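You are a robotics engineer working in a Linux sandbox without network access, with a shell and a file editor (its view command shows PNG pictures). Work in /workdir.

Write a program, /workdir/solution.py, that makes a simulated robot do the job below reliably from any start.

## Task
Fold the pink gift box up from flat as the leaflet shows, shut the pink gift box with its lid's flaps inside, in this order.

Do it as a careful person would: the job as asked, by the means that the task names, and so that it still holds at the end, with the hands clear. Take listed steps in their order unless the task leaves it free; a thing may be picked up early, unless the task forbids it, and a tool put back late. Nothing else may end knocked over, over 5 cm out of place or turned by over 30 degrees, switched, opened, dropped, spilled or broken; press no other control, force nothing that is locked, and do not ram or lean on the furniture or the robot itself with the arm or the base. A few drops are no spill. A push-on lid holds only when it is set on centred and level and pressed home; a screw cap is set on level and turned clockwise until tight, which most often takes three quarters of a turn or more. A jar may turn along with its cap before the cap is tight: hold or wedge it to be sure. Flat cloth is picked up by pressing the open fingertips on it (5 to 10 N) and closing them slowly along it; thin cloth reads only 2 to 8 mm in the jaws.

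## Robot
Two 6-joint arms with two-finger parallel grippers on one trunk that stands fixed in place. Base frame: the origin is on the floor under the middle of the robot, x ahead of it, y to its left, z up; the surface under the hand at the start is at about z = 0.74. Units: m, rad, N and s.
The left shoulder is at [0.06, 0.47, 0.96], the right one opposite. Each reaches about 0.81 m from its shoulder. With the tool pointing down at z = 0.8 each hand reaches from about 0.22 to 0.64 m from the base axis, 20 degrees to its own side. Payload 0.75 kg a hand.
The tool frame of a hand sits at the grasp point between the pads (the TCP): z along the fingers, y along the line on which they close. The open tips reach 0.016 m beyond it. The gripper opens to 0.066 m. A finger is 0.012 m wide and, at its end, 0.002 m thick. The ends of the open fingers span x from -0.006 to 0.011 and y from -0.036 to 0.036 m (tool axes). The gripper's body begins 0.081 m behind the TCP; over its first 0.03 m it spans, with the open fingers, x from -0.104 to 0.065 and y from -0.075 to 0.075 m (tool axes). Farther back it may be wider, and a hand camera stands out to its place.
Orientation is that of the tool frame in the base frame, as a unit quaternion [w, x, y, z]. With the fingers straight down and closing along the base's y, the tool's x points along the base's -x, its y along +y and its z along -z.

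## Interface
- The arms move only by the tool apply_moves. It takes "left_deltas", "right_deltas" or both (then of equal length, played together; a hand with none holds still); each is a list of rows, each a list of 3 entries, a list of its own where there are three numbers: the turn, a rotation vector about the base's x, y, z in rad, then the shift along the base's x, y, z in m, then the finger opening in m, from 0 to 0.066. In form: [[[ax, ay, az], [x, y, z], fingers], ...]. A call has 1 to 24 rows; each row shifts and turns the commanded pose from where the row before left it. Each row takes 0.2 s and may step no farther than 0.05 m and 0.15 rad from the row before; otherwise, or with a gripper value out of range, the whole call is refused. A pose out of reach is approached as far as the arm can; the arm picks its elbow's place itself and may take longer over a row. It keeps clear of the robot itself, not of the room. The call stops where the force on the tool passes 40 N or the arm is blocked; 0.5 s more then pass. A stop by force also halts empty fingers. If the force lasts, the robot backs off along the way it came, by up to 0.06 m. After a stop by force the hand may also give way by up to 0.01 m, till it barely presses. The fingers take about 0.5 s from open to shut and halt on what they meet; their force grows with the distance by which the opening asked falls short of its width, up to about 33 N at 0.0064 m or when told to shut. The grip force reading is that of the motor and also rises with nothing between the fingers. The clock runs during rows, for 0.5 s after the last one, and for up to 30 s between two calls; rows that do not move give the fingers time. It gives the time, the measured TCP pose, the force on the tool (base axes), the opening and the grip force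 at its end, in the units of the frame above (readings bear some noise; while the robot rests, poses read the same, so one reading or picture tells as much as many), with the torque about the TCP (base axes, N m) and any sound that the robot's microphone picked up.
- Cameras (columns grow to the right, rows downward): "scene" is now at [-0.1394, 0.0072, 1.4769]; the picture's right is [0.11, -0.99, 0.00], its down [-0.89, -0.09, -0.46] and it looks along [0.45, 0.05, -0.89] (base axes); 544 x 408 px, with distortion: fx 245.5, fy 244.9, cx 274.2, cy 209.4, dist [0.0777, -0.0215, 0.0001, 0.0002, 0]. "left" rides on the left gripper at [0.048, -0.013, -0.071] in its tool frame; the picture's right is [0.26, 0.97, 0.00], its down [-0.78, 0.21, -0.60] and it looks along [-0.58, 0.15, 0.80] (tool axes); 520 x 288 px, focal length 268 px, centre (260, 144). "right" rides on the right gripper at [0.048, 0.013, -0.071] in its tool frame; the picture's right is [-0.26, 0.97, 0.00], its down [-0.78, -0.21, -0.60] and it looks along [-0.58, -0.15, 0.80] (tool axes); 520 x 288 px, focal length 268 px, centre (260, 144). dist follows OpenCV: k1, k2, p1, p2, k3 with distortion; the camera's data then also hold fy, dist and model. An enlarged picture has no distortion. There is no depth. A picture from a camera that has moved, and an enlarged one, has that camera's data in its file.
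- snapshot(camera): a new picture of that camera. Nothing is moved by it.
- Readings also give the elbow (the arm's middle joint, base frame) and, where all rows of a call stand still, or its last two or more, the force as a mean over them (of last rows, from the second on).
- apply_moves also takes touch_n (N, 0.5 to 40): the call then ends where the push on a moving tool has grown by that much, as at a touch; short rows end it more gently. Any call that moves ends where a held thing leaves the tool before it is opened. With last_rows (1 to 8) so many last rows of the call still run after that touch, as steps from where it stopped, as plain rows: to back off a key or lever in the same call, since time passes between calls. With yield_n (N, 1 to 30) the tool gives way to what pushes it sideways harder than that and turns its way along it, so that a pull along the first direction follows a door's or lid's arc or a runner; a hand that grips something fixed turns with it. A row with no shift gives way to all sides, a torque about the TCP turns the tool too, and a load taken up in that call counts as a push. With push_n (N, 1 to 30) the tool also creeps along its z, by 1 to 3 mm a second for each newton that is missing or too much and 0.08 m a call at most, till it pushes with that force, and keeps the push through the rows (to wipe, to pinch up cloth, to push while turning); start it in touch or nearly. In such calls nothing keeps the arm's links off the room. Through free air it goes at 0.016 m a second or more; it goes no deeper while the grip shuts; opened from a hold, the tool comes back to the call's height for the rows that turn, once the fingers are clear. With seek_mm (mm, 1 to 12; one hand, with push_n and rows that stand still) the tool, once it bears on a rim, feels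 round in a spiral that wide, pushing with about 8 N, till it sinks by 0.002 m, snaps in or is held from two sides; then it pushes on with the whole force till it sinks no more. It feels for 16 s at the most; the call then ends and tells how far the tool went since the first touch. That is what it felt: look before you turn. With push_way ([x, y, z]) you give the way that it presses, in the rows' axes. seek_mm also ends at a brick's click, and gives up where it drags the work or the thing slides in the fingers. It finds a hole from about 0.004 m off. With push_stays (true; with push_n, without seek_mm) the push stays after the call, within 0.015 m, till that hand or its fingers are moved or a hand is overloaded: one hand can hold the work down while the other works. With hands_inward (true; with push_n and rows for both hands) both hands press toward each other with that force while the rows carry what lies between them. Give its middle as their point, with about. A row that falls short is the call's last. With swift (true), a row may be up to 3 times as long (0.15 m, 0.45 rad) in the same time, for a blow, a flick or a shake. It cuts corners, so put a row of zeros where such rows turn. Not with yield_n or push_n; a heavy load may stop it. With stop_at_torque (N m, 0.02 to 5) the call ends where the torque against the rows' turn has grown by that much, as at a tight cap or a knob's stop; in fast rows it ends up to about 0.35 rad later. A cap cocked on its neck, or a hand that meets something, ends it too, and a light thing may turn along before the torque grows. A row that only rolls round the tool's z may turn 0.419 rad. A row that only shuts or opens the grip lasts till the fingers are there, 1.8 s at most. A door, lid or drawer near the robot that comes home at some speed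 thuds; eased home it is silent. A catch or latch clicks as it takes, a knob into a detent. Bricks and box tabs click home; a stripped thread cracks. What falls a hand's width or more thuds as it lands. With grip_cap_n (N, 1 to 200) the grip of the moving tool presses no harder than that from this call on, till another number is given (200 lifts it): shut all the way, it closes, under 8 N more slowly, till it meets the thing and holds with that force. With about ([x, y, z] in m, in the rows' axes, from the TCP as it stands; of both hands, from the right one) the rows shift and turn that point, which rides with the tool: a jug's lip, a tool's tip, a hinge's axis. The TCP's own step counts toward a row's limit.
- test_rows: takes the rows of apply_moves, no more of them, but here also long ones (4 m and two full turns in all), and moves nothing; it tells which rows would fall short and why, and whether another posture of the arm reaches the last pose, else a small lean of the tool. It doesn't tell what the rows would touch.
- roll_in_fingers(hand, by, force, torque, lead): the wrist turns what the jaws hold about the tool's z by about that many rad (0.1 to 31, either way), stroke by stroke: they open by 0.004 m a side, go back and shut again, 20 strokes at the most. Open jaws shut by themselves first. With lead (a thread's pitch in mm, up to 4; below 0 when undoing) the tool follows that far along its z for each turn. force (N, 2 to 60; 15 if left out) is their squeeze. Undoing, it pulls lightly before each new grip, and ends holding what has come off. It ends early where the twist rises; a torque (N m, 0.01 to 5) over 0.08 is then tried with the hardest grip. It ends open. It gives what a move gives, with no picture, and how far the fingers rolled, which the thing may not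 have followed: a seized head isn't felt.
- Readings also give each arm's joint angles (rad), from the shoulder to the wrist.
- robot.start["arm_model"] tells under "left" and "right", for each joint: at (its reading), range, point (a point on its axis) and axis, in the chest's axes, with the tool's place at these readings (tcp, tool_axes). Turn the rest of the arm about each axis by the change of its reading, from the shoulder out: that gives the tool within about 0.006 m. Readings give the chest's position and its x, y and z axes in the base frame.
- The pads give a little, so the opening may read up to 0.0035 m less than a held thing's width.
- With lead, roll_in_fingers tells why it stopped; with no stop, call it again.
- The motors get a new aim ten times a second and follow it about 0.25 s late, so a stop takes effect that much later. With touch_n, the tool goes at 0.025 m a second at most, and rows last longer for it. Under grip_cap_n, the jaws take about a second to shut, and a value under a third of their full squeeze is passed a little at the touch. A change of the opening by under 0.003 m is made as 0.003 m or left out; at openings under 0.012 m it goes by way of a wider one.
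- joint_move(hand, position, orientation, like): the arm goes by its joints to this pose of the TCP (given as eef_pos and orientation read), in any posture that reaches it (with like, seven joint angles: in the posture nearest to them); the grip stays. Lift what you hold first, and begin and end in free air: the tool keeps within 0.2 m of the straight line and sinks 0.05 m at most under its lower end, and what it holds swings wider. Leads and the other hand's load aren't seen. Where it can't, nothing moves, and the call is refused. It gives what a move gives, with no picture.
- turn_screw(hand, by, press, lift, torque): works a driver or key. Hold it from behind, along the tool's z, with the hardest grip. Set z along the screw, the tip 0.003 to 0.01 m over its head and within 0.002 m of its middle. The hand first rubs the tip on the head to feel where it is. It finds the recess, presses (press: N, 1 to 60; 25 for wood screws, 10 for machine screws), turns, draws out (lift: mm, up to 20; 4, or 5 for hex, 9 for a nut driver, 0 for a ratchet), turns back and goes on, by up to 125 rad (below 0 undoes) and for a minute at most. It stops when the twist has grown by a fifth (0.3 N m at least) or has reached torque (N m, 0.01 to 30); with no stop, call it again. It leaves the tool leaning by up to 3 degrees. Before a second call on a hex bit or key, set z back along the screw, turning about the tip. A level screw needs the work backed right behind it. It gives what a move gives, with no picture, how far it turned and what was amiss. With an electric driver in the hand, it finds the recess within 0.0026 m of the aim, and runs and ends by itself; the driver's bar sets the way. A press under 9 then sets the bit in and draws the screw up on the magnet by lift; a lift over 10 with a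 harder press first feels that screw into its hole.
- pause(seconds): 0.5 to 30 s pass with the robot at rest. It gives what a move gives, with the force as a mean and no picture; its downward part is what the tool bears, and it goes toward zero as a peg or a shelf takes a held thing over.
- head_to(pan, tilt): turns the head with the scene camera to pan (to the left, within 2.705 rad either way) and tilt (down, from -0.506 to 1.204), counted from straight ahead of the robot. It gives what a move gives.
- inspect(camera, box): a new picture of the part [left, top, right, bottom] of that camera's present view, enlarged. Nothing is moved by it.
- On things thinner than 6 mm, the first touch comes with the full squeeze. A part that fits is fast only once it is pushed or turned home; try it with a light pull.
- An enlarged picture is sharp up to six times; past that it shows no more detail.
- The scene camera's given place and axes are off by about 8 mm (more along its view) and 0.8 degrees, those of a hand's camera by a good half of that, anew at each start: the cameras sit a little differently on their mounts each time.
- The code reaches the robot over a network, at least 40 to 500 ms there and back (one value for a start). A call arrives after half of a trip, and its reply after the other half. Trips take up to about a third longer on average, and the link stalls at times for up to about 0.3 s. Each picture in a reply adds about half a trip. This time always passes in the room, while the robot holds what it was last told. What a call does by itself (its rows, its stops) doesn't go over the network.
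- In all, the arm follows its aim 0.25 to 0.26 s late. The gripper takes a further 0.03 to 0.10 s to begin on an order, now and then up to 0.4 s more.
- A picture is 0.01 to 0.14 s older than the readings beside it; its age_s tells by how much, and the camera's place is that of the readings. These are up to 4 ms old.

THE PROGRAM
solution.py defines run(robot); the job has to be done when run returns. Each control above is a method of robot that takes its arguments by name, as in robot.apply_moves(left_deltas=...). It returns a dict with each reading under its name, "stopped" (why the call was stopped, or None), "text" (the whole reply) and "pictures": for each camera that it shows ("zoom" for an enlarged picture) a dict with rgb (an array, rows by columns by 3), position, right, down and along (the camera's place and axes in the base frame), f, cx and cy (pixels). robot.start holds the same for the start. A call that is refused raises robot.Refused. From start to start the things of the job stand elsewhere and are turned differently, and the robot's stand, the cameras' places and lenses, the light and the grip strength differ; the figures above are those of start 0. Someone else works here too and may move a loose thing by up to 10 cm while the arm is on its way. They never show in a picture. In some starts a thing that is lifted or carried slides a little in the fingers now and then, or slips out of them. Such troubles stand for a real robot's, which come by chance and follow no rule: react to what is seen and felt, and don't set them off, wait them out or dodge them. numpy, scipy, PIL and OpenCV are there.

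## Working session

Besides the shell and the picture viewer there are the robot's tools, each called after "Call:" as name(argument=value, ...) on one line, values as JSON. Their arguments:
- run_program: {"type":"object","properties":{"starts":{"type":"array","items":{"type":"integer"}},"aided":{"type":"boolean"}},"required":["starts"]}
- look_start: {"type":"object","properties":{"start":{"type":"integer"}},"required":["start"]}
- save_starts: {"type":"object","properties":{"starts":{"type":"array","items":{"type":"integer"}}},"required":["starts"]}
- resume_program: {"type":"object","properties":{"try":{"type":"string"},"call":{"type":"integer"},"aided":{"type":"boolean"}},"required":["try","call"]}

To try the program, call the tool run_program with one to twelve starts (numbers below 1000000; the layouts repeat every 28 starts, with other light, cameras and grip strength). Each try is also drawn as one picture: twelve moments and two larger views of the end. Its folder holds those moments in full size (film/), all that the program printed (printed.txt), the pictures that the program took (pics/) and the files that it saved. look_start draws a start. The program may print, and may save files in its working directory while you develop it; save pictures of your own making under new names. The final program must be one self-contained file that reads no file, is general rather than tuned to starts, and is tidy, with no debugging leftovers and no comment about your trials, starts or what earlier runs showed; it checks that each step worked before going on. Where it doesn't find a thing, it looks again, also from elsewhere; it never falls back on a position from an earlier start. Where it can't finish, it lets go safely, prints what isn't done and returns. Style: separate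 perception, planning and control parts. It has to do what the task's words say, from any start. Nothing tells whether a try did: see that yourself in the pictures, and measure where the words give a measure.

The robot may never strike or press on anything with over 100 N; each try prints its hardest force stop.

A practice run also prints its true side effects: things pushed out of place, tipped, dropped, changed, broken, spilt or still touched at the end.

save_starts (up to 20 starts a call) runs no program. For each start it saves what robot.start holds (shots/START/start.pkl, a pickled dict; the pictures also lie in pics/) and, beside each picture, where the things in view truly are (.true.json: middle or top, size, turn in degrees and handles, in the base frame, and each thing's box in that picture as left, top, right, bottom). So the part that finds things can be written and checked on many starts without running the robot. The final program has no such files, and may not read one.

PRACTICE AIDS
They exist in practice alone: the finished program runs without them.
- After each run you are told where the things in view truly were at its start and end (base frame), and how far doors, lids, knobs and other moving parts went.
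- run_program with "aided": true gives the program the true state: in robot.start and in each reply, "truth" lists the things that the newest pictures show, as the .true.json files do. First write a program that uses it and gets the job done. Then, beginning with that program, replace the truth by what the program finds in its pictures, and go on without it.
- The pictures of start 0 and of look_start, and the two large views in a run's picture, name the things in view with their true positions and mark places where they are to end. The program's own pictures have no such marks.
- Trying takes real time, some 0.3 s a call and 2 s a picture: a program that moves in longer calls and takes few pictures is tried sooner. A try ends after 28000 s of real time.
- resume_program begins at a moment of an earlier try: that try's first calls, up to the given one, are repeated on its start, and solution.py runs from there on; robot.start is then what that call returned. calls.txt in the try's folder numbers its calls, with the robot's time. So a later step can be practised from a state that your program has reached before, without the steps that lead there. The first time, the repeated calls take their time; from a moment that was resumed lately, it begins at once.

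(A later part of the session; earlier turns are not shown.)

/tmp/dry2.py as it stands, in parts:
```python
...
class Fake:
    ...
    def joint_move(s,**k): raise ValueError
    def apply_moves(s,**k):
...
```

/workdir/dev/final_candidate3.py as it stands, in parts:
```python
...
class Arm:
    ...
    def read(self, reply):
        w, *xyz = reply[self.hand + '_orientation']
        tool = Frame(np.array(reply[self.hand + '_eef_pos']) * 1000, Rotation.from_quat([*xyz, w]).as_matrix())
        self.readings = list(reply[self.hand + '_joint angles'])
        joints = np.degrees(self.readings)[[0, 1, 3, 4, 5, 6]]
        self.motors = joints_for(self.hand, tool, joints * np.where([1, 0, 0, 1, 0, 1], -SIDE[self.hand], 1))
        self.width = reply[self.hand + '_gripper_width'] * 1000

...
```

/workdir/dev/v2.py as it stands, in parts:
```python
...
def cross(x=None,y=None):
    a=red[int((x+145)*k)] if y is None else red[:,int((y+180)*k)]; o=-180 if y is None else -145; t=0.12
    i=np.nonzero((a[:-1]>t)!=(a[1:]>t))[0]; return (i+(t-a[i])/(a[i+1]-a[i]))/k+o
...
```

View /tmp/m.png

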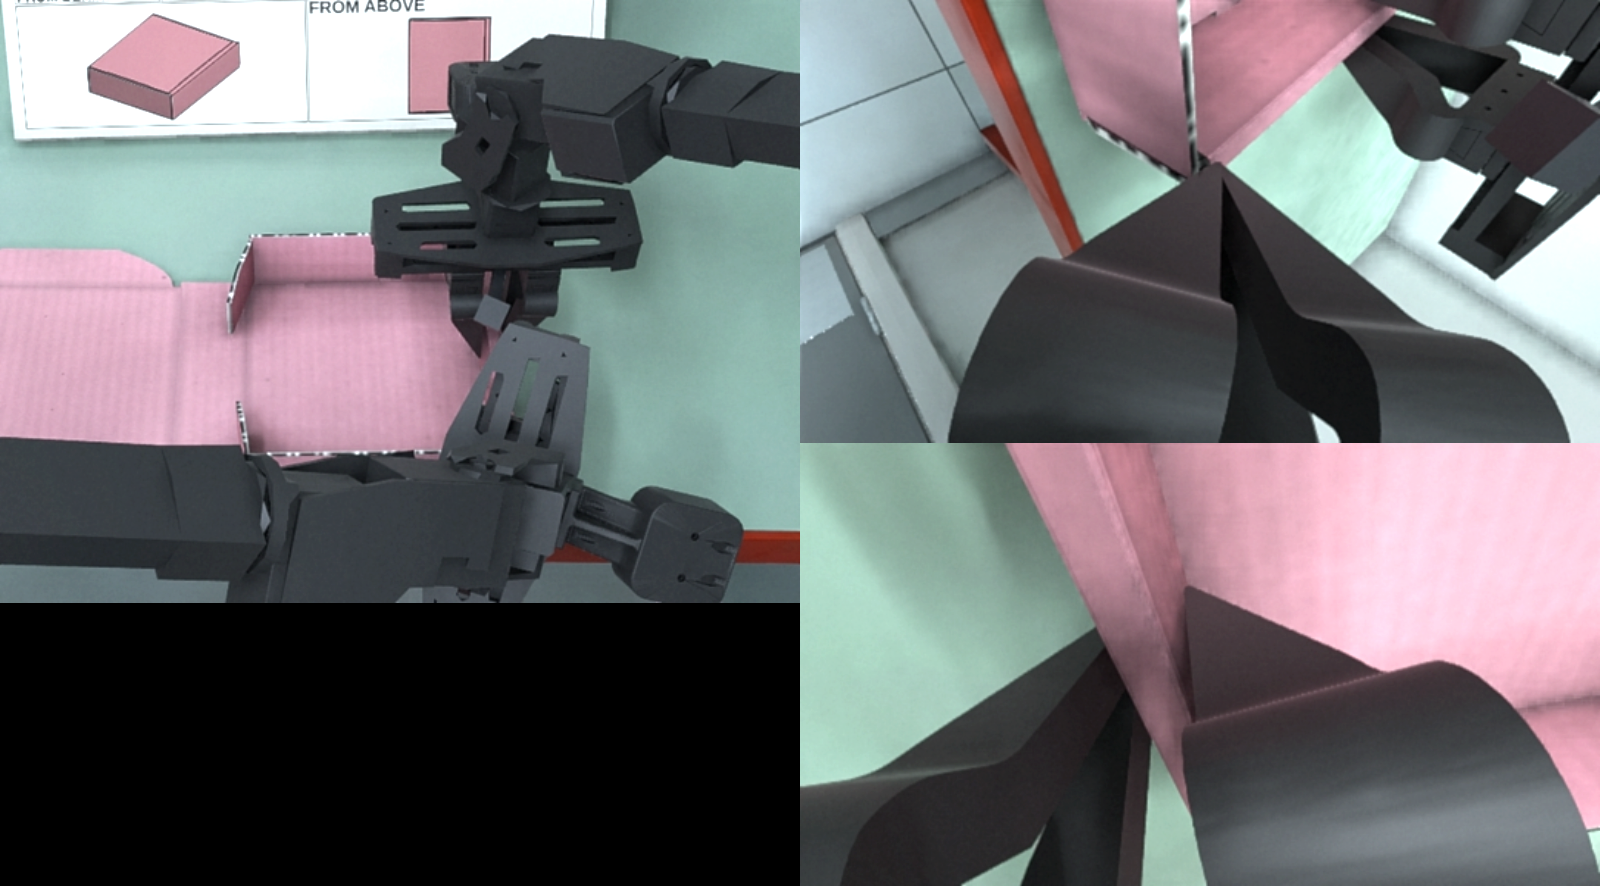

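```bash
cd /workdir && cat > solution.py <<'E'
import numpy as np
def show(robot, s, tag):
    print(tag, s.get('stopped'), 'click' in s['text'])
    for h in ('left', 'right'):
        print('  ', h, s[h + '_eef_pos'], s[h + '_wrist_force'], s[h + '_gripper_width'])
    r = robot.inspect(camera='scene', box=[215, 150, 365, 262])
    print('  ', [(x['name'][14:], x['centre'], x.get('now'), x.get('tilt')) for x in r.get('truth') or [] if x['name'] in ('pink gift box', 'pink gift box wall top', 'pink gift box left side')])
    robot.inspect(camera='left', box=[200, 50, 360, 160])
def run(robot):
    s = robot.start
    show(robot, s, 'start')
    from scipy.spatial.transform import Rotation
    w, *xyz = s['left_orientation']
    z = Rotation.from_quat([*xyz, w]).as_matrix()[:, 2]
    for k in range(4):
        s = robot.apply_moves(left_deltas=[[[0, 0, 0], (-z * 0.004).tolist(), 0.0]] * 2)
        show(robot, s, 'back %d' % (8 * k + 8))
E
for r in 103 104 105 106; do dev/o $r | tail -8; done
```

```text
#### runs/103_start112
317   . at off 6.3 z 1.71 tilt 0 430 -35 4 L[-81 -72 48]e[-4 -1 -2]w0 F[ 14 -73 17]e[-1 0 1]w9
319   . eased off 6.3 z 1.67 tilt 0 430 -34 4 L[-81 -72 49]e[0 0 1]w0 F[ 14 -73 18]e[-0 1 2]w9
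321   . off off 6.3 z 1.67 tilt 1 430 -33 4 L[-106 -71  83]e[-1 -1 1]w0 F[ 14 -71 19]e[-1 2 3]w9
325   . end off 7.6 z 1.75 tilt 0 431 -33 4 L[-105  40 105]e[-0 0 5]w0 F[ 14 -72 70]e[-0 1 -0]w30
325 UNDONE None
325 end t=603
#### runs/104_start115
373   . at off 6.3 z 1.78 tilt 0 421 -34 1 L[-75 -69 48]e[ 2 2 -2]w0 F[ 16 -74 22]e[4 2 7]w9
375   . eased off 6.3 z 1.78 tilt 0 423 -34 2 L[-73 -69 49]e[1 0 1]w0 F[ 18 -73 24]e[6 3 8]w9
377   . off off 6.3 z 1.78 tilt 1 422 -31 2 L[-104 -71  82]e[ 1 -1 0]w0 F[ 18 -70 28]e[ 6 6 13]w9
381   . end off 7.5 z 1.87 tilt 0 422 -31 2 L[-104  41 101]e[1 1 1]w0 F[ 18 -70 81]e[ 6 5 10]w30
381 UNDONE None
381 end t=699
#### runs/105_start62
312   . at off 6.3 z 1.64 tilt 0 421 -39 3 L[-80 -73 48]e[-3 -2 -2]w0 F[ 10 -75 11]e[-3 -1 -4]w9
314   . eased off 6.4 z 1.60 tilt 0 421 -39 3 L[-80 -73 49]e[ 0 -0 1]w0 F[ 11 -74 12]e[-2 -1 -3]w9
316   . off off 6.4 z 1.60 tilt 1 422 -37 3 L[-109 -74  80]e[-4 -3 -2]w0 F[ 12 -72 17]e[-1 1 2]w9
320   . end off 7.6 z 1.70 tilt 0 422 -36 3 L[-103  41 104]e[2 1 4]w0 F[ 11 -73 69]e[-2 0 -2]w30
320 UNDONE None
320 end t=613
#### runs/106_start28
299   . at off 6.3 z 1.76 tilt 0 426 -35 4 L[-83 -73 49]e[-6 -3 -1]w0 F[ 13 -73 17]e[-0 2 1]w8
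301   . eased off 6.3 z 1.73 tilt 0 427 -35 5 L[-82 -74 50]e[ 1 -1 2]w0 F[ 14 -73 19]e[1 2 3]w8
303   . off off 6.3 z 1.74 tilt 0 427 -34 4 L[-111 -73  81]e[-6 -3 -1]w0 F[ 14 -72 19]e[1 3 4]w8
307   . end off 7.5 z 1.82 tilt 0 427 -34 4 L[-102  41 103]e[3 1 3]w0 F[ 12 -74 71]e[-1 1 0]w31
307 UNDONE None
307 end t=594
```

Call:
resume_program(try="107_start126", call=302, aided=true)

```text
start 126: the program ran to its end; ended at 563 s after 14 calls; force stops 0; side effects: gift box front is still touched; gift box roll is still touched; gift box inner is still touched; picture: runs/109_start126/film.png
truly, at the start (base frame, m): pink gift box middle [0.463, -0.054, 0.741], turned 3.0 degrees; pink gift box left front ear middle [0.355, -0.16, 0.741], turned to -0.0 degrees (shut 90.0, open 0.0); pink gift box inner wall middle [0.471, -0.201, 0.741], turned to 0.0 degrees (shut 90.0, open 0.0); pink gift box wall top middle [0.469, -0.177, 0.741], turned to -0.0 degrees (shut 90.0, open 0.0); pink gift box front wall middle [0.468, -0.152, 0.741], turned to -0.0 degrees (shut 90.0, open 0.0); pink gift box left lid wing middle [0.349, 0.134, 0.741], turned to 0.0 degrees (shut 90.0, open 0.0); pink gift box left side middle [0.35, -0.06, 0.741], turned to 0.0 degrees (shut 90.0, open 0.0); pink gift box left back ear middle [0.344, 0.037, 0.741], turned to 0.0 degrees (shut 90.0, open 0.0); pink gift box lid middle [0.452, 0.137, 0.741], turned to 0.0 degrees (shut 90.0, open 0.0); pink gift box right front ear middle [0.581, -0.148, 0.741], turned to -0.0 degrees (shut 90.0, open 0.0); pink gift box back wall middle [0.457, 0.044, 0.741], turned to -0.0 degrees (shut 90.0, open 0.0); pink gift box lid flap middle [0.447, 0.225, 0.741], turned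 to 0.0 degrees (shut 90.0, open 0.0); pink gift box right side middle [0.576, -0.048, 0.741], turned to 0.0 degrees (shut 90.0, open 0.0); pink gift box right lid wing middle [0.555, 0.146, 0.741], turned to 0.0 degrees (shut 90.0, open 0.0); pink gift box right back ear middle [0.57, 0.05, 0.741], turned to 0.0 degrees (shut 90.0, open 0.0)
truly, at the end (base frame, m): pink gift box middle [0.419, -0.027, 0.752], turned 0.0 degrees; pink gift box inner wall middle [0.422, -0.097, 0.774], turned to 97.9 degrees (shut 90.0, open 0.0); pink gift box front wall middle [0.422, -0.104, 0.773], turned to 89.9 degrees (shut 90.0, open 0.0); pink gift box wall top middle [0.424, -0.1, 0.795], turned to 82.7 degrees (shut 90.0, open 0.0); pink gift box right front ear middle [0.485, -0.1, 0.765], turned to 89.6 degrees (shut 90.0, open 0.0); pink gift box left front ear middle [0.357, -0.101, 0.781], turned to 89.9 degrees (shut 90.0, open 0.0); pink gift box left side middle [0.33, -0.028, 0.783], turned to 88.7 degrees (shut 90.0, open 0.0); pink gift box right side middle [0.512, -0.026, 0.763], turned to 91.0 degrees (shut 90.0, open 0.0); pink gift box left back ear middle [0.353, 0.049, 0.781], turned to 82.6 degrees (shut 90.0, open 0.0); pink gift box right back ear middle [0.488, 0.053, 0.765], turned to 74.0 degrees (shut 90.0, open 0.0); pink gift box back wall middle [0.418, 0.071, 0.752], turned to 1.7 degrees (shut 90.0, open 0.0); pink gift box lid middle [0.418, 0.164, 0.755], turned to 0.1 degrees (shut 90.0, open 0.0); pink gift box left lid wing middle [0.315, 0.166, 0.767], turned to 0.2 degrees (shut 90.0, open 0.0); pink gift box right lid wing middle [0.521, 0.168, 0.744], turned to 1.1 degrees (shut 90.0, open 0.0); leaflet middle [0.741, 0.016, 0.873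], turned -88.0 degrees; pink gift box lid flap middle [0.418, 0.253, 0.758], turned to 0.4 degrees (shut 90.0, open 0.0)
truly, parts that move: pink gift box left front ear turns from 90 (shut) to 0 (open) degrees: -0 at the start, -0.2 to 154 on the way, 89.9 at the end; pink gift box inner wall turns from 90 (shut) to 0 (open) degrees: 0 at the start, 0 to 112.4 on the way, 97.9 at the end; pink gift box wall top turns from 90 (shut) to 0 (open) degrees: -0 at the start, -0.2 to 98 on the way, 82.7 at the end; pink gift box front wall turns from 90 (shut) to 0 (open) degrees: -0 at the start, -2.2 to 91.4 on the way, 89.9 at the end; pink gift box left lid wing turns from 90 (shut) to 0 (open) degrees: 0 at the start, -1.4 to 0.4 on the way, 0.2 at the end; pink gift box left side turns from 90 (shut) to 0 (open) degrees: 0 at the start, 0 to 133.9 on the way, 88.7 at the end; pink gift box left back ear turns from 90 (shut) to 0 (open) degrees: 0 at the start, 0 to 150.7 on the way, 82.6 at the end; pink gift box lid turns from 90 (shut) to 0 (open) degrees: 0 at the start, -0.2 to 11.8 on the way, 0.1 at the end
start None False
   left [0.3237, -0.1267, 0.8082] [0.0, 5.0, -3.0] 0.0
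   right [0.4433, -0.1036, 0.7714] [1.3, 1.2, -5.1] 0.0088
   [('', [0.424, -0.039, 0.744], None, 1), ('wall top', [0.429, -0.112, 0.787], 82.6, None), ('left side', [0.333, -0.044, 0.767], 88.7, None)]
back 8 None False
   left [0.3226, -0.1243, 0.8098] [5.8, -16.3, -7.6] 0.0
   right [0.4419, -0.1017, 0.7721] [-1.3, -1.0, -5.3] 0.0088
   [('', [0.423, -0.037, 0.744], None, 2), ('wall top', [0.428, -0.11, 0.788], 82.6, None), ('left side', [0.332, -0.041, 0.769], 88.7, None)]
back 16 None False
   left [0.3217, -0.1199, 0.8138] [7.5, -18.6, -10.5] 0.0
   right [0.4399, -0.0986, 0.7736] [-1.8, 0.8, -3.2] 0.009
   [('', [0.422, -0.033, 0.747], None, 3), ('wall top', [0.427, -0.107, 0.79], 82.6, None), ('left side', [0.331, -0.037, 0.773], 88.7, None)]
back 24 None False
   left [0.3209, -0.1158, 0.8179] [8.0, -18.7, -10.3] 0.0
   right [0.4383, -0.096, 0.7751] [-2.9, 0.3, -0.8] 0.009
   [('', [0.421, -0.031, 0.749], None, 4), ('wall top', [0.426, -0.104, 0.792], 82.6, None), ('left side', [0.331, -0.033, 0.778], 88.7, None)]
back 32 None False
   left [0.3202, -0.1117, 0.8229] [8.5, -18.6, -11.5] 0.0
   right [0.4366, -0.0932, 0.7775] [-4.8, 1.1, 0.2] 0.0092
   [('', [0.419, -0.027, 0.751], None, 6), ('wall top', [0.424, -0.1, 0.795], 82.7, None), ('left side', [0.33, -0.028, 0.783], 88.7, None)]
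```

```bash
cd /workdir && python3 - <<'E'
import cv2,glob,numpy as np
fs=sorted(glob.glob('/workdir/runs/109_start126/pics/*_zoom.png'))
ims=[cv2.imread(f) for f in fs[1::2]]; print(fs,[i.shape for i in ims])
ims=[cv2.resize(ims[k],(780,536)) for k in (0,4)]
cv2.imwrite('/tmp/m.png',cv2.convertScaleAbs(np.hstack(ims),alpha=1.6))
E
grep -n "^HALF_X\|^WALL\|^CARD\|^EAR_Y\|^TIP\|^MID\|HALF_Y =\|HALF_X, \|def lean" -A1 src/a_geometry.py src/c_planning.py | head -40; grep -n "wall top\|inner wall\|front wall\|front ear" src/a_geometry.py
```

```text
['/workdir/runs/109_start126/pics/345_zoom.png', '/workdir/runs/109_start126/pics/346_zoom.png', '/workdir/runs/109_start126/pics/348_zoom.png', '/workdir/runs/109_start126/pics/349_zoom.png', '/workdir/runs/109_start126/pics/351_zoom.png', '/workdir/runs/109_start126/pics/352_zoom.png', '/workdir/runs/109_start126/pics/354_zoom.png', '/workdir/runs/109_start126/pics/355_zoom.png', '/workdir/runs/109_start126/pics/357_zoom.png', '/workdir/runs/109_start126/pics/358_zoom.png'] [(288, 520, 3), (288, 520, 3), (288, 520, 3), (288, 520, 3), (288, 520, 3)]
src/a_geometry.py:95:CARD = 3.0
src/a_geometry.py:96:HALF_X, HALF_Y, WALL = 91.5, 76.6, 43.0
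src/a_geometry.py:97:EAR_Y, LID_X, LID_LENGTH, FLAP = 73.2, 87.0, 143.1, 35.0
src/a_geometry.py-98-LID_START = HALF_Y + WALL
--
src/a_geometry.py:127:        Panel('base', None, band(HALF_X, -HALF_Y, HALF_X, HALF_Y), (0, 1, 2, 3)),
src/a_geometry.py-128-        Panel('front wall', 'base', band(93.3, -HALF_Y, 93.3, -119.6), (0, 2)),
--
src/a_geometry.py:140:            Panel(side, 'base', placed((HALF_X, -EAR_Y), (HALF_X, EAR_Y), (135, EAR_Y),
src/a_geometry.py-141-                                       (135, -EAR_Y)), (0, 1, 3)),
--
src/a_geometry.py:174:TIP = np.array([3.5, 0, 16])  # the middle of the fingertips, in the tool's axes
src/a_geometry.py:175:TIP_HALF_WIDTH, OPEN = 4.9, 66.0
src/a_geometry.py-176-HAND_BODY = np.array([(x, side * y, z) for x, y in ((-104, 22), (0, 75), (65, 28)) for side in (-1, 1)
--
src/c_planning.py:12:MID = CARD / 2
src/c_planning.py-13-SHUT_WALL = 87  # the back wall's angle once the lid's wings have hooked in behind the ears
--
src/c_planning.py:42:def lean(toward, tilt, roll=0):
src/c_planning.py-43-    """Tool axes: the fingers lean by tilt from straight down toward a heading; unrolled, the jaws are level."""
--
src/c_planning.py:88:def leans(toward, tilt, flank):
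src/c_planning.py-89-    """Tool axes for a pressing hand, the wished-for ones first; with a flank, on edge toward it."""
--
src/c_planning.py:142:    hinge = np.array([flank * HALF_X, y, MID])
src/c_planning.py-143-    return Crease(FLANKS[flank] + ' side', hinge, flank * EX, 43.5, -90 * hand, 20, RAKE[flank])
--
src/c_planning.py:191:    return Pose(np.array([flank * HALF_X, end * EAR_Y, 0]) + tipped @ (UP * 22 + along * 34),
src/c_planning.py-192-                tipped @ np.c_[np.cross(across, -UP), across, -UP], 0.0)
128:        Panel('front wall', 'base', band(93.3, -HALF_Y, 93.3, -119.6), (0, 2)),
129:        Panel('wall top', 'front wall', band(89.3, -119.6, 89.3, -126.4), (0, 2)),
130:        Panel('inner wall', 'wall top', band(89.3, -126.4, 86.5, -167.3)),
142:            Panel(which + ' front ear', side, placed((94.8, -EAR_Y), (133.2, -EAR_Y), (133.2, -109),
146:            Panel(which + ' tab', 'inner wall', placed((33, -167.3), (68.5, -167.3), (65.5, -170.3),
```

View /tmp/m.png

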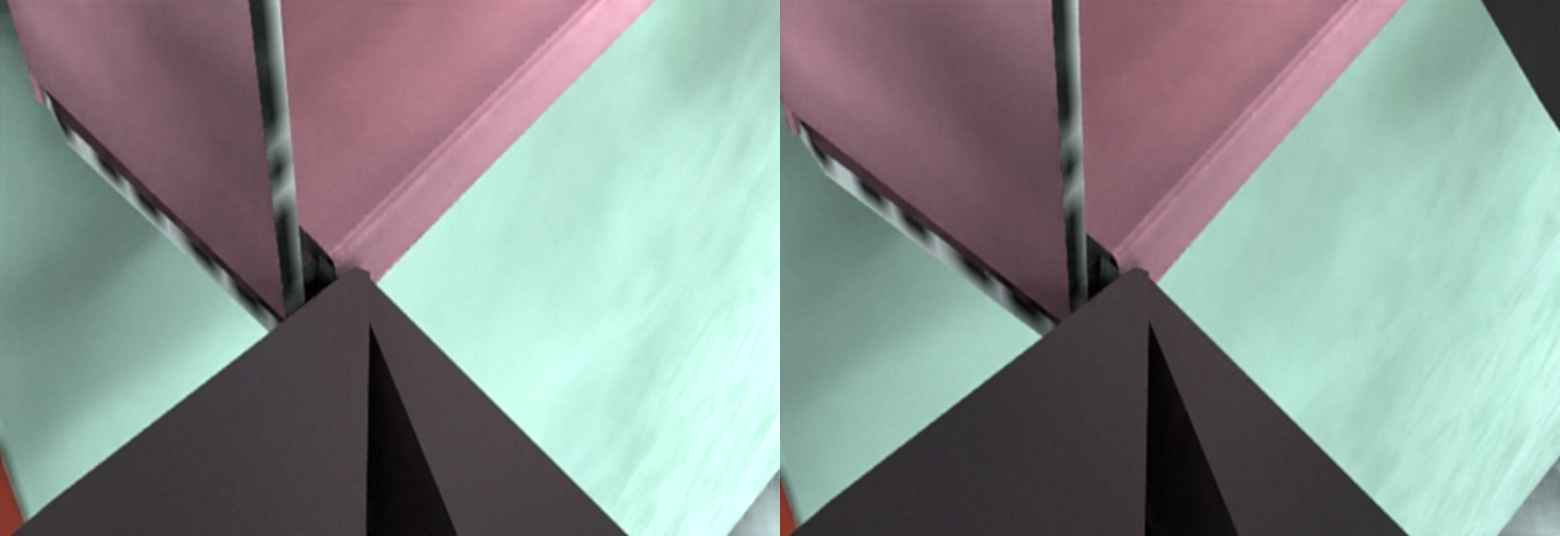

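```bash
cd /workdir && python3 - <<'E'
s=open('solution.py').read()
s=s[:s.index("    z = Rotation")]+'''    _, y, z = Rotation.from_quat([*xyz, w]).as_matrix().T
    s = robot.apply_moves(left_deltas=[[[0, 0, 0], (y * 0.0035).tolist(), 0.014]] * 2 + [[[0, 0, 0], [0, 0, 0], 0.014]] * 2)
    show(robot, s, 'open')
    for k in range(2):
        s = robot.apply_moves(left_deltas=[[[0, 0, 0], (-z * 0.004).tolist(), 0.014]] * 4)
        show(robot, s, 'back %d' % (16 * k + 16))
'''
open('solution.py','w').write(s)
E
```

```text
(no output)
```

Call:
resume_program(try="107_start126", call=302, aided=true)

```text
start 126: the program ran to its end; ended at 562 s after 11 calls; force stops 0; side effects: gift box front is still touched; gift box roll is still touched; gift box inner is still touched; picture: runs/110_start126/film.png
truly, at the start (base frame, m): pink gift box middle [0.463, -0.054, 0.741], turned 3.0 degrees; pink gift box left front ear middle [0.355, -0.16, 0.741], turned to -0.0 degrees (shut 90.0, open 0.0); pink gift box inner wall middle [0.471, -0.201, 0.741], turned to 0.0 degrees (shut 90.0, open 0.0); pink gift box wall top middle [0.469, -0.177, 0.741], turned to -0.0 degrees (shut 90.0, open 0.0); pink gift box front wall middle [0.468, -0.152, 0.741], turned to -0.0 degrees (shut 90.0, open 0.0); pink gift box left lid wing middle [0.349, 0.134, 0.741], turned to 0.0 degrees (shut 90.0, open 0.0); pink gift box left side middle [0.35, -0.06, 0.741], turned to 0.0 degrees (shut 90.0, open 0.0); pink gift box left back ear middle [0.344, 0.037, 0.741], turned to 0.0 degrees (shut 90.0, open 0.0); pink gift box lid middle [0.452, 0.137, 0.741], turned to 0.0 degrees (shut 90.0, open 0.0); pink gift box right front ear middle [0.581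, -0.148, 0.741], turned to -0.0 degrees (shut 90.0, open 0.0); pink gift box back wall middle [0.457, 0.044, 0.741], turned to -0.0 degrees (shut 90.0, open 0.0); pink gift box lid flap middle [0.447, 0.225, 0.741], turned to 0.0 degrees (shut 90.0, open 0.0); pink gift box right side middle [0.576, -0.048, 0.741], turned to 0.0 degrees (shut 90.0, open 0.0); pink gift box right lid wing middle [0.555, 0.146, 0.741], turned to 0.0 degrees (shut 90.0, open 0.0); pink gift box right back ear middle [0.57, 0.05, 0.741], turned to 0.0 degrees (shut 90.0, open 0.0)
truly, at the end (base frame, m): pink gift box middle [0.414, -0.026, 0.751], turned 3.0 degrees; pink gift box inner wall middle [0.42, -0.096, 0.774], turned to 97.9 degrees (shut 90.0, open 0.0); pink gift box front wall middle [0.42, -0.102, 0.773], turned to 89.7 degrees (shut 90.0, open 0.0); pink gift box wall top middle [0.422, -0.099, 0.795], turned to 82.6 degrees (shut 90.0, open 0.0); pink gift box left front ear middle [0.356, -0.102, 0.78], turned to 89.8 degrees (shut 90.0, open 0.0); pink gift box left side middle [0.325, -0.03, 0.783], turned to 88.7 degrees (shut 90.0, open 0.0); pink gift box right side middle [0.507, -0.021, 0.763], turned to 91.0 degrees (shut 90.0, open 0.0); pink gift box right back ear middle [0.479, 0.058, 0.765], turned to 74.0 degrees (shut 90.0, open 0.0); pink gift box back wall middle [0.409, 0.072, 0.752], turned to 1.6 degrees (shut 90.0, open 0.0); pink gift box lid middle [0.404, 0.165, 0.755], turned to 0.1 degrees (shut 90.0, open 0.0); pink gift box left lid wing middle [0.302, 0.163, 0.766], turned to 0.2 degrees (shut 90.0, open 0.0); pink gift box right lid wing middle [0.507, 0.173, 0.744], turned to 1.1 degrees (shut 90.0, open 0.0); leaflet middle [0.741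, 0.016, 0.873], turned -88.0 degrees; pink gift box lid flap middle [0.4, 0.254, 0.758], turned to 0.4 degrees (shut 90.0, open 0.0)
truly, parts that move: pink gift box left front ear turns from 90 (shut) to 0 (open) degrees: -0 at the start, -0 to 89.8 on the way, 89.8 at the end; pink gift box inner wall turns from 90 (shut) to 0 (open) degrees: 0 at the start, 0 to 97.9 on the way, 97.9 at the end; pink gift box wall top turns from 90 (shut) to 0 (open) degrees: -0 at the start, -0 to 82.6 on the way, 82.6 at the end; pink gift box front wall turns from 90 (shut) to 0 (open) degrees: -0 at the start, -0 to 89.7 on the way, 89.7 at the end; pink gift box left lid wing turns from 90 (shut) to 0 (open) degrees: 0 at the start, 0 to 0.2 on the way, 0.2 at the end; pink gift box left side turns from 90 (shut) to 0 (open) degrees: 0 at the start, 0 to 88.7 on the way, 88.7 at the end; pink gift box left back ear turns from 90 (shut) to 0 (open) degrees: 0 at the start, 0 to 82.6 on the way, 82.6 at the end; pink gift box lid turns from 90 (shut) to 0 (open) degrees: 0 at the start, 0 to 0.1 on the way, 0.1 at the end
start None False
   left [0.3237, -0.1267, 0.8082] [0.0, 5.0, -3.0] 0.0
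   right [0.4433, -0.1036, 0.7714] [1.3, 1.2, -5.1] 0.0088
   [('', [0.424, -0.039, 0.744], None, 1), ('wall top', [0.429, -0.112, 0.787], 82.6, None), ('left side', [0.333, -0.044, 0.767], 88.7, None)]
open None False
   left [0.3293, -0.1292, 0.8156] [-0.7, 8.1, -2.4] 0.0141
   right [0.4436, -0.1035, 0.7721] [-1.9, 0.0, -3.9] 0.0088
   [('', [0.424, -0.039, 0.745], None, 1), ('wall top', [0.429, -0.112, 0.788], 82.6, None), ('left side', [0.332, -0.045, 0.769], 88.7, None)]
back 16 None False
   left [0.3257, -0.123, 0.8189] [7.8, -18.4, -9.1] 0.0141
   right [0.4391, -0.0971, 0.7734] [-2.9, 0.8, -3.2] 0.0088
   [('', [0.419, -0.032, 0.747], None, 3), ('wall top', [0.425, -0.106, 0.79], 82.6, None), ('left side', [0.328, -0.038, 0.773], 88.7, None)]
back 32 None False
   left [0.3231, -0.1155, 0.828] [9.4, -19.3, -10.7] 0.0139
   right [0.4347, -0.0908, 0.7774] [-5.6, 0.3, 0.9] 0.009
   [('', [0.414, -0.026, 0.751], None, 6), ('wall top', [0.422, -0.099, 0.794], 82.6, None), ('left side', [0.325, -0.03, 0.783], 88.7, None)]
```

```bash
cd /workdir && cat > solution.py <<'E'
import numpy as np
from scipy.spatial.transform import Rotation
def run(robot):
    s = robot.start
    Z = [0, 0, 0]
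    robot.apply_moves(right_deltas=[[Z, Z, 0.03]] * 3 + [[Z, [0, 0, 0.02], 0.03]] * 4 + [[Z, [0.01, -0.03, 0], 0.066]] * 3)
    target = np.array([0.338, -0.117, 0.787])
    for heading, tilt, tcp in ((110, 38, (0.372, -0.175, 0.785)), (150, 35, (0.40, -0.150, 0.82))):
        h, t = np.radians([heading, tilt])
        z = np.array([np.cos(h) * np.sin(t), np.sin(h) * np.sin(t), -np.cos(t)])
        x = -np.array([np.cos(h) * np.cos(t), np.sin(h) * np.cos(t), np.sin(t)])
        *xyz, w = Rotation.from_matrix(np.c_[x, np.cross(z, x), z]).as_quat().tolist()
        try:
            robot.joint_move(hand='right', position=[tcp[0] + 0.02, tcp[1] - 0.03, 0.87], orientation=[w, *xyz])
            robot.joint_move(hand='right', position=list(tcp), orientation=[w, *xyz])
        except robot.Refused as e:
            print(e)
            continue
        p = robot.snapshot(camera='right')['pictures']['right']
        d = target - p['position']
        u, v = (p['cx'] + p['f'] * (d @ p['right']) / (d @ p['along']), p['cy'] + p['f'] * (d @ p['down']) / (d @ p['along']))
        u, v = np.clip(u, 90, 430), np.clip(v, 60, 228)
        robot.inspect(camera='right', box=[int(u - 90), int(v - 55), int(u + 90), int(v + 55)])
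E
```

```text
(no output)
```

Call:
resume_program(try="107_start126", call=302, aided=true)

```text
start 126: the program ran to its end; ended at 566 s after 9 calls; force stops 0; side effects: gift box roll is still touched; picture: runs/111_start126/film.png
truly, at the start (base frame, m): pink gift box middle [0.463, -0.054, 0.741], turned 3.0 degrees; pink gift box left front ear middle [0.355, -0.16, 0.741], turned to -0.0 degrees (shut 90.0, open 0.0); pink gift box inner wall middle [0.471, -0.201, 0.741], turned to 0.0 degrees (shut 90.0, open 0.0); pink gift box wall top middle [0.469, -0.177, 0.741], turned to -0.0 degrees (shut 90.0, open 0.0); pink gift box front wall middle [0.468, -0.152, 0.741], turned to -0.0 degrees (shut 90.0, open 0.0); pink gift box left lid wing middle [0.349, 0.134, 0.741], turned to 0.0 degrees (shut 90.0, open 0.0); pink gift box left side middle [0.35, -0.06, 0.741], turned to 0.0 degrees (shut 90.0, open 0.0); pink gift box left back ear middle [0.344, 0.037, 0.741], turned to 0.0 degrees (shut 90.0, open 0.0); pink gift box lid middle [0.452, 0.137, 0.741], turned to 0.0 degrees (shut 90.0, open 0.0); pink gift box right front ear middle [0.581, -0.148, 0.741], turned to -0.0 degrees (shut 90.0, open 0.0); pink gift box back wall middle [0.457, 0.044, 0.741], turned to -0.0 degrees (shut 90.0, open 0.0); pink gift box lid flap middle [0.447, 0.225, 0.741], turned to 0.0 degrees (shut 90.0, open 0.0); pink gift box right side middle [0.576, -0.048, 0.741], turned to 0.0 degrees (shut 90.0, open 0.0); pink gift box right lid wing middle [0.555, 0.146, 0.741], turned to 0.0 degrees (shut 90.0, open 0.0); pink gift box right back ear middle [0.57, 0.05, 0.741], turned to 0.0 degrees (shut 90.0, open 0.0)
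truly, at the end (base frame, m): pink gift box middle [0.423, -0.041, 0.746], turned 3.0 degrees; pink gift box wall top middle [0.429, -0.114, 0.789], turned to 81.7 degrees (shut 90.0, open 0.0); pink gift box front wall middle [0.428, -0.118, 0.767], turned to 89.4 degrees (shut 90.0, open 0.0); pink gift box inner wall middle [0.428, -0.11, 0.768], turned to 97.3 degrees (shut 90.0, open 0.0); pink gift box left side middle [0.332, -0.046, 0.771], turned to 88.7 degrees (shut 90.0, open 0.0); pink gift box left back ear middle [0.352, 0.032, 0.771], turned to 82.6 degrees (shut 90.0, open 0.0); pink gift box right side middle [0.515, -0.036, 0.763], turned to 91.0 degrees (shut 90.0, open 0.0); pink gift box back wall middle [0.418, 0.057, 0.746], turned to -0.0 degrees (shut 90.0, open 0.0); pink gift box right back ear middle [0.487, 0.043, 0.764], turned to 74.0 degrees (shut 90.0, open 0.0); pink gift box lid middle [0.412, 0.15, 0.746], turned to -0.0 degrees (shut 90.0, open 0.0); pink gift box right lid wing middle [0.515, 0.159, 0.742], turned to 1.1 degrees (shut 90.0, open 0.0); pink gift box lid flap middle [0.408, 0.239, 0.747], turned to 0.4 degrees (shut 90.0, open 0.0); leaflet middle [0.741, 0.016, 0.873], turned -88.0 degrees
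truly, parts that move: pink gift box left front ear turns from 90 (shut) to 0 (open) degrees: -0 at the start, -0 to -0 on the way, -0 at the end; pink gift box inner wall turns from 90 (shut) to 0 (open) degrees: 0 at the start, 0 to 97.9 on the way, 97.3 at the end; pink gift box wall top turns from 90 (shut) to 0 (open) degrees: -0 at the start, -0 to 82.6 on the way, 81.7 at the end; pink gift box front wall turns from 90 (shut) to 0 (open) degrees: -0 at the start, -0 to 89.5 on the way, 89.4 at the end; pink gift box left lid wing turns from 90 (shut) to 0 (open) degrees: 0 at the start, 0 to 0 on the way, 0 at the end; pink gift box left side turns from 90 (shut) to 0 (open) degrees: 0 at the start, 0 to 88.7 on the way, 88.7 at the end; pink gift box left back ear turns from 90 (shut) to 0 (open) degrees: 0 at the start, 0 to 82.6 on the way, 82.6 at the end; pink gift box lid turns from 90 (shut) to 0 (open) degrees: 0 at the start, 0 to 0 on the way, -0 at the end
```

```bash
cd /workdir && python3 - <<'E'
import cv2,glob,numpy as np
fs=sorted(glob.glob('/workdir/runs/111_start126/pics/*_zoom.png'))
ims=[cv2.resize(cv2.imread(f),(780,476)) for f in fs]; print(fs)
cv2.imwrite('/tmp/m.png',cv2.convertScaleAbs(np.hstack(ims),alpha=1.6))
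E
```

```text
['/workdir/runs/111_start126/pics/350_zoom.png', '/workdir/runs/111_start126/pics/354_zoom.png']
```

View /tmp/m.png

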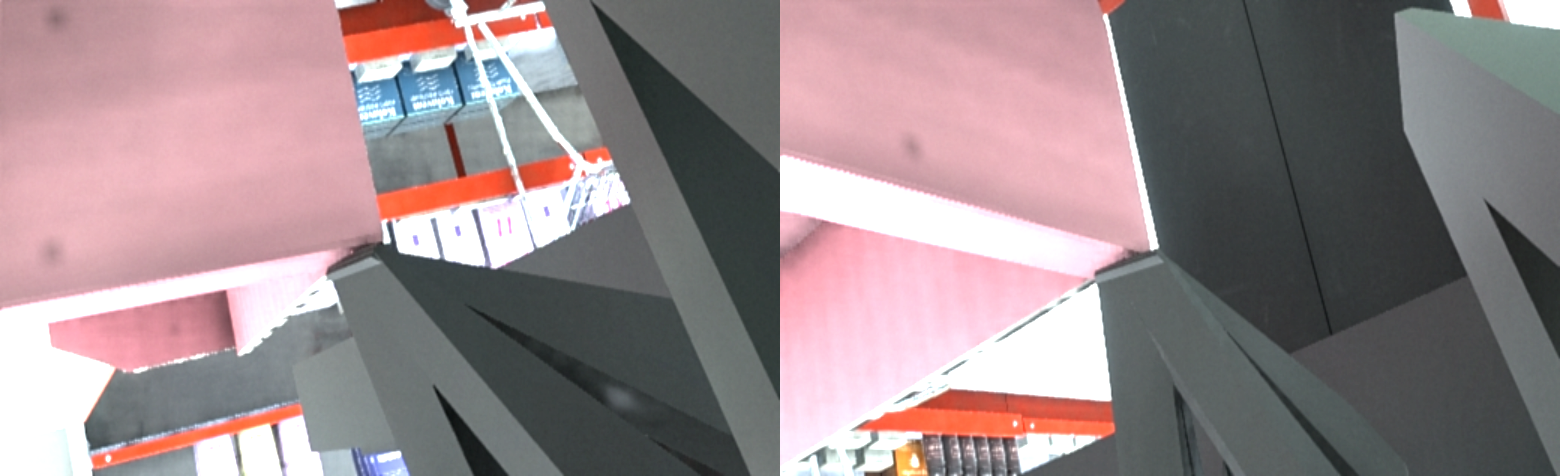

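```bash
cd /workdir && cat > dev/p_head.py <<'E'
import numpy as np
from scipy.spatial.transform import Rotation
Z = [0, 0, 0]
def show(robot, s, tag):
    r = robot.inspect(camera='scene', box=[215, 150, 365, 262])
    t = {x['name'][14:]: x for x in r['truth'] if x['name'].startswith('pink')}
    print(tag, s.get('stopped'), *[(h[0], np.round(np.array(s[h + '_eef_pos']) * 1000).tolist(), np.round(s[h + '_wrist_force']).tolist()) for h in ('left', 'right')], t['']['centre'], t[''].get('tilt'))
E
cp dev/p_head.py solution.py; cat >> solution.py <<'E'
def run(robot):
    s = robot.start
    show(robot, s, 'start')
    for k in range(5):
        s = robot.apply_moves(left_deltas=[[Z, [-0.004, 0, 0.0005], 0.0]] * 3, right_deltas=[[Z, [0.001, 0, -0.0007], 0.0075]] * 3)
        show(robot, s, 'back %d' % (12 * k + 12))
E
```

```text
(no output)
```

Call:
resume_program(try="107_start126", call=302, aided=true)

```text
start 126: the program ran to its end; ended at 563 s after 11 calls; force stops 0; side effects: gift box front is still touched; gift box roll is still touched; gift box inner is still touched; picture: runs/112_start126/film.png
truly, at the start (base frame, m): pink gift box middle [0.463, -0.054, 0.741], turned 3.0 degrees; pink gift box left front ear middle [0.355, -0.16, 0.741], turned to -0.0 degrees (shut 90.0, open 0.0); pink gift box inner wall middle [0.471, -0.201, 0.741], turned to 0.0 degrees (shut 90.0, open 0.0); pink gift box wall top middle [0.469, -0.177, 0.741], turned to -0.0 degrees (shut 90.0, open 0.0); pink gift box front wall middle [0.468, -0.152, 0.741], turned to -0.0 degrees (shut 90.0, open 0.0); pink gift box left lid wing middle [0.349, 0.134, 0.741], turned to 0.0 degrees (shut 90.0, open 0.0); pink gift box left side middle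 [0.35, -0.06, 0.741], turned to 0.0 degrees (shut 90.0, open 0.0); pink gift box left back ear middle [0.344, 0.037, 0.741], turned to 0.0 degrees (shut 90.0, open 0.0); pink gift box lid middle [0.452, 0.137, 0.741], turned to 0.0 degrees (shut 90.0, open 0.0); pink gift box right front ear middle [0.581, -0.148, 0.741], turned to -0.0 degrees (shut 90.0, open 0.0); pink gift box back wall middle [0.457, 0.044, 0.741], turned to -0.0 degrees (shut 90.0, open 0.0); pink gift box lid flap middle [0.447, 0.225, 0.741], turned to 0.0 degrees (shut 90.0, open 0.0); pink gift box right side middle [0.576, -0.048, 0.741], turned to 0.0 degrees (shut 90.0, open 0.0); pink gift box right lid wing middle [0.555, 0.146, 0.741], turned to 0.0 degrees (shut 90.0, open 0.0); pink gift box right back ear middle [0.57, 0.05, 0.741], turned to 0.0 degrees (shut 90.0, open 0.0)
truly, at the end (base frame, m): pink gift box middle [0.42, -0.023, 0.747], turned 4.0 degrees; pink gift box inner wall middle [0.425, -0.093, 0.77], turned to 97.9 degrees (shut 90.0, open 0.0); pink gift box front wall middle [0.425, -0.099, 0.769], turned to 89.5 degrees (shut 90.0, open 0.0); pink gift box wall top middle [0.425, -0.096, 0.791], turned to 82.6 degrees (shut 90.0, open 0.0); pink gift box left side middle [0.328, -0.029, 0.769], turned to 88.7 degrees (shut 90.0, open 0.0); pink gift box right side middle [0.511, -0.016, 0.769], turned to 91.0 degrees (shut 90.0, open 0.0); pink gift box left back ear middle [0.347, 0.049, 0.769], turned to 82.6 degrees (shut 90.0, open 0.0); pink gift box right back ear middle [0.482, 0.062, 0.768], turned to 74.0 degrees (shut 90.0, open 0.0); pink gift box back wall middle [0.413, 0.075, 0.747], turned to -1.2 degrees (shut 90.0, open 0.0); pink gift box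 lid middle [0.406, 0.168, 0.744], turned to -0.4 degrees (shut 90.0, open 0.0); pink gift box right lid wing middle [0.509, 0.178, 0.745], turned to 1.1 degrees (shut 90.0, open 0.0); leaflet middle [0.741, 0.016, 0.873], turned -88.0 degrees; pink gift box lid flap middle [0.4, 0.256, 0.742], turned to 0.4 degrees (shut 90.0, open 0.0)
truly, parts that move: pink gift box left front ear turns from 90 (shut) to 0 (open) degrees: -0 at the start, -0 to -0 on the way, -0 at the end; pink gift box inner wall turns from 90 (shut) to 0 (open) degrees: 0 at the start, 0 to 97.9 on the way, 97.9 at the end; pink gift box wall top turns from 90 (shut) to 0 (open) degrees: -0 at the start, -0 to 82.6 on the way, 82.6 at the end; pink gift box front wall turns from 90 (shut) to 0 (open) degrees: -0 at the start, -0 to 89.5 on the way, 89.5 at the end; pink gift box left lid wing turns from 90 (shut) to 0 (open) degrees: 0 at the start, 0 to 0 on the way, 0 at the end; pink gift box left side turns from 90 (shut) to 0 (open) degrees: 0 at the start, 0 to 88.7 on the way, 88.7 at the end; pink gift box left back ear turns from 90 (shut) to 0 (open) degrees: 0 at the start, 0 to 82.6 on the way, 82.6 at the end; pink gift box lid turns from 90 (shut) to 0 (open) degrees: 0 at the start, -0.4 to 0 on the way, -0.4 at the end
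start None ('l', [324.0, -127.0, 808.0], [0.0, 5.0, -3.0]) ('r', [443.0, -104.0, 771.0], [1.0, 1.0, -5.0]) [0.424, -0.039, 0.744] 1
back 12 None ('l', [326.0, -124.0, 810.0], [6.0, -17.0, -5.0]) ('r', [445.0, -100.0, 775.0], [-8.0, -6.0, -2.0]) [0.425, -0.035, 0.747] 1
back 24 None ('l', [325.0, -120.0, 812.0], [8.0, -16.0, -7.0]) ('r', [444.0, -96.0, 778.0], [-12.0, -9.0, 1.0]) [0.425, -0.031, 0.749] 1
back 36 None ('l', [320.0, -116.0, 812.0], [11.0, -16.0, -8.0]) ('r', [443.0, -91.0, 778.0], [-17.0, -9.0, 3.0]) [0.421, -0.026, 0.75] 1
back 48 None ('l', [320.0, -113.0, 810.0], [12.0, -16.0, -9.0]) ('r', [443.0, -88.0, 776.0], [-18.0, -10.0, 4.0]) [0.421, -0.023, 0.748] 1
back 60 None ('l', [320.0, -113.0, 810.0], [11.0, -14.0, -10.0]) ('r', [443.0, -87.0, 775.0], [-18.0, -10.0, 5.0]) [0.42, -0.023, 0.747] 0
```

```bash
cd /workdir && cp dev/p_head.py solution.py; cat >> solution.py <<'E'
def run(robot):
    s = robot.start
    show(robot, s, 'start')
    w, *xyz = s['left_orientation']
    x, y, z = Rotation.from_quat([*xyz, w]).as_matrix().T
    s = robot.apply_moves(left_deltas=[[Z, [0, 0, 0.004], 0.0]] * 3)
    show(robot, s, 'up')
    for turn in (0.25, 0.25, -0.5, -0.25, -0.25, 0.5):
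        s = robot.apply_moves(left_deltas=[[(z * turn / 4).tolist(), Z, 0.0]] * 4)
        show(robot, s, 'roll %.2f' % turn)
E
```

```text
(no output)
```

Call:
resume_program(try="107_start126", call=302, aided=true)

```text
start 126: the program ran to its end; ended at 568 s after 15 calls; force stops 0; side effects: gift box front is still touched; gift box inner is still touched; picture: runs/113_start126/film.png
truly, at the start (base frame, m): pink gift box middle [0.463, -0.054, 0.741], turned 3.0 degrees; pink gift box left front ear middle [0.355, -0.16, 0.741], turned to -0.0 degrees (shut 90.0, open 0.0); pink gift box inner wall middle [0.471, -0.201, 0.741], turned to 0.0 degrees (shut 90.0, open 0.0); pink gift box wall top middle [0.469, -0.177, 0.741], turned to -0.0 degrees (shut 90.0, open 0.0); pink gift box front wall middle [0.468, -0.152, 0.741], turned to -0.0 degrees (shut 90.0, open 0.0); pink gift box left lid wing middle [0.349, 0.134, 0.741], turned to 0.0 degrees (shut 90.0, open 0.0); pink gift box left side middle [0.35, -0.06, 0.741], turned to 0.0 degrees (shut 90.0, open 0.0); pink gift box left back ear middle [0.344, 0.037, 0.741], turned to 0.0 degrees (shut 90.0, open 0.0); pink gift box lid middle [0.452, 0.137, 0.741], turned to 0.0 degrees (shut 90.0, open 0.0); pink gift box right front ear middle [0.581, -0.148, 0.741], turned to -0.0 degrees (shut 90.0, open 0.0); pink gift box back wall middle [0.457, 0.044, 0.741], turned to -0.0 degrees (shut 90.0, open 0.0); pink gift box lid flap middle [0.447, 0.225, 0.741], turned to 0.0 degrees (shut 90.0, open 0.0); pink gift box right side middle [0.576, -0.048, 0.741], turned to 0.0 degrees (shut 90.0, open 0.0); pink gift box right lid wing middle [0.555, 0.146, 0.741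], turned to 0.0 degrees (shut 90.0, open 0.0); pink gift box right back ear middle [0.57, 0.05, 0.741], turned to 0.0 degrees (shut 90.0, open 0.0)
truly, at the end (base frame, m): pink gift box middle [0.426, -0.037, 0.749], turned 3.0 degrees; pink gift box inner wall middle [0.431, -0.107, 0.772], turned to 97.9 degrees (shut 90.0, open 0.0); pink gift box front wall middle [0.432, -0.114, 0.771], turned to 89.5 degrees (shut 90.0, open 0.0); pink gift box wall top middle [0.432, -0.11, 0.793], turned to 82.6 degrees (shut 90.0, open 0.0); pink gift box left side middle [0.336, -0.042, 0.776], turned to 88.7 degrees (shut 90.0, open 0.0); pink gift box right side middle [0.518, -0.032, 0.766], turned to 91.0 degrees (shut 90.0, open 0.0); pink gift box right back ear middle [0.491, 0.046, 0.767], turned to 74.0 degrees (shut 90.0, open 0.0); pink gift box left back ear middle [0.356, 0.036, 0.774], turned to 82.6 degrees (shut 90.0, open 0.0); pink gift box back wall middle [0.421, 0.061, 0.749], turned to -0.6 degrees (shut 90.0, open 0.0); pink gift box lid middle [0.416, 0.154, 0.748], turned to -0.0 degrees (shut 90.0, open 0.0); pink gift box right lid wing middle [0.519, 0.162, 0.743], turned to 1.1 degrees (shut 90.0, open 0.0); leaflet middle [0.741, 0.016, 0.873], turned -88.0 degrees; pink gift box lid flap middle [0.412, 0.242, 0.747], turned to 0.4 degrees (shut 90.0, open 0.0)
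truly, parts that move: pink gift box left front ear turns from 90 (shut) to 0 (open) degrees: -0 at the start, -0 to -0 on the way, -0 at the end; pink gift box inner wall turns from 90 (shut) to 0 (open) degrees: 0 at the start, 0 to 97.9 on the way, 97.9 at the end; pink gift box wall top turns from 90 (shut) to 0 (open) degrees: -0 at the start, -0 to 82.6 on the way, 82.6 at the end; pink gift box front wall turns from 90 (shut) to 0 (open) degrees: -0 at the start, -0 to 89.5 on the way, 89.5 at the end; pink gift box left lid wing turns from 90 (shut) to 0 (open) degrees: 0 at the start, 0 to 0 on the way, 0 at the end; pink gift box left side turns from 90 (shut) to 0 (open) degrees: 0 at the start, 0 to 88.7 on the way, 88.7 at the end; pink gift box left back ear turns from 90 (shut) to 0 (open) degrees: 0 at the start, 0 to 82.6 on the way, 82.6 at the end; pink gift box lid turns from 90 (shut) to 0 (open) degrees: 0 at the start, 0 to 0 on the way, -0 at the end
start None ('l', [324.0, -127.0, 808.0], [0.0, 5.0, -3.0]) ('r', [443.0, -104.0, 771.0], [1.0, 1.0, -5.0]) [0.424, -0.039, 0.744] 1
up None ('l', [324.0, -126.0, 810.0], [1.0, -3.0, -7.0]) ('r', [443.0, -102.0, 772.0], [-2.0, -1.0, -4.0]) [0.424, -0.038, 0.745] 2
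roll 0.25 None ('l', [323.0, -129.0, 820.0], [3.0, -15.0, -5.0]) ('r', [444.0, -103.0, 774.0], [0.0, -0.0, -4.0]) [0.425, -0.038, 0.748] 3
roll 0.25 None ('l', [320.0, -130.0, 819.0], [2.0, -7.0, -5.0]) ('r', [445.0, -103.0, 775.0], [-0.0, -0.0, -4.0]) [0.425, -0.038, 0.748] 3
roll -0.50 None ('l', [323.0, -129.0, 822.0], [1.0, -2.0, -4.0]) ('r', [445.0, -103.0, 775.0], [0.0, 0.0, -4.0]) [0.426, -0.038, 0.748] 3
roll -0.25 None ('l', [324.0, -129.0, 825.0], [-1.0, 6.0, -2.0]) ('r', [446.0, -102.0, 776.0], [1.0, 0.0, -4.0]) [0.426, -0.037, 0.749] 3
roll -0.25 None ('l', [322.0, -129.0, 827.0], [-2.0, 7.0, -0.0]) ('r', [446.0, -102.0, 776.0], [2.0, 2.0, -4.0]) [0.426, -0.037, 0.749] 3
roll 0.50 None ('l', [321.0, -132.0, 826.0], [2.0, -8.0, -4.0]) ('r', [446.0, -102.0, 776.0], [1.0, 0.0, -2.0]) [0.426, -0.037, 0.749] 3
```

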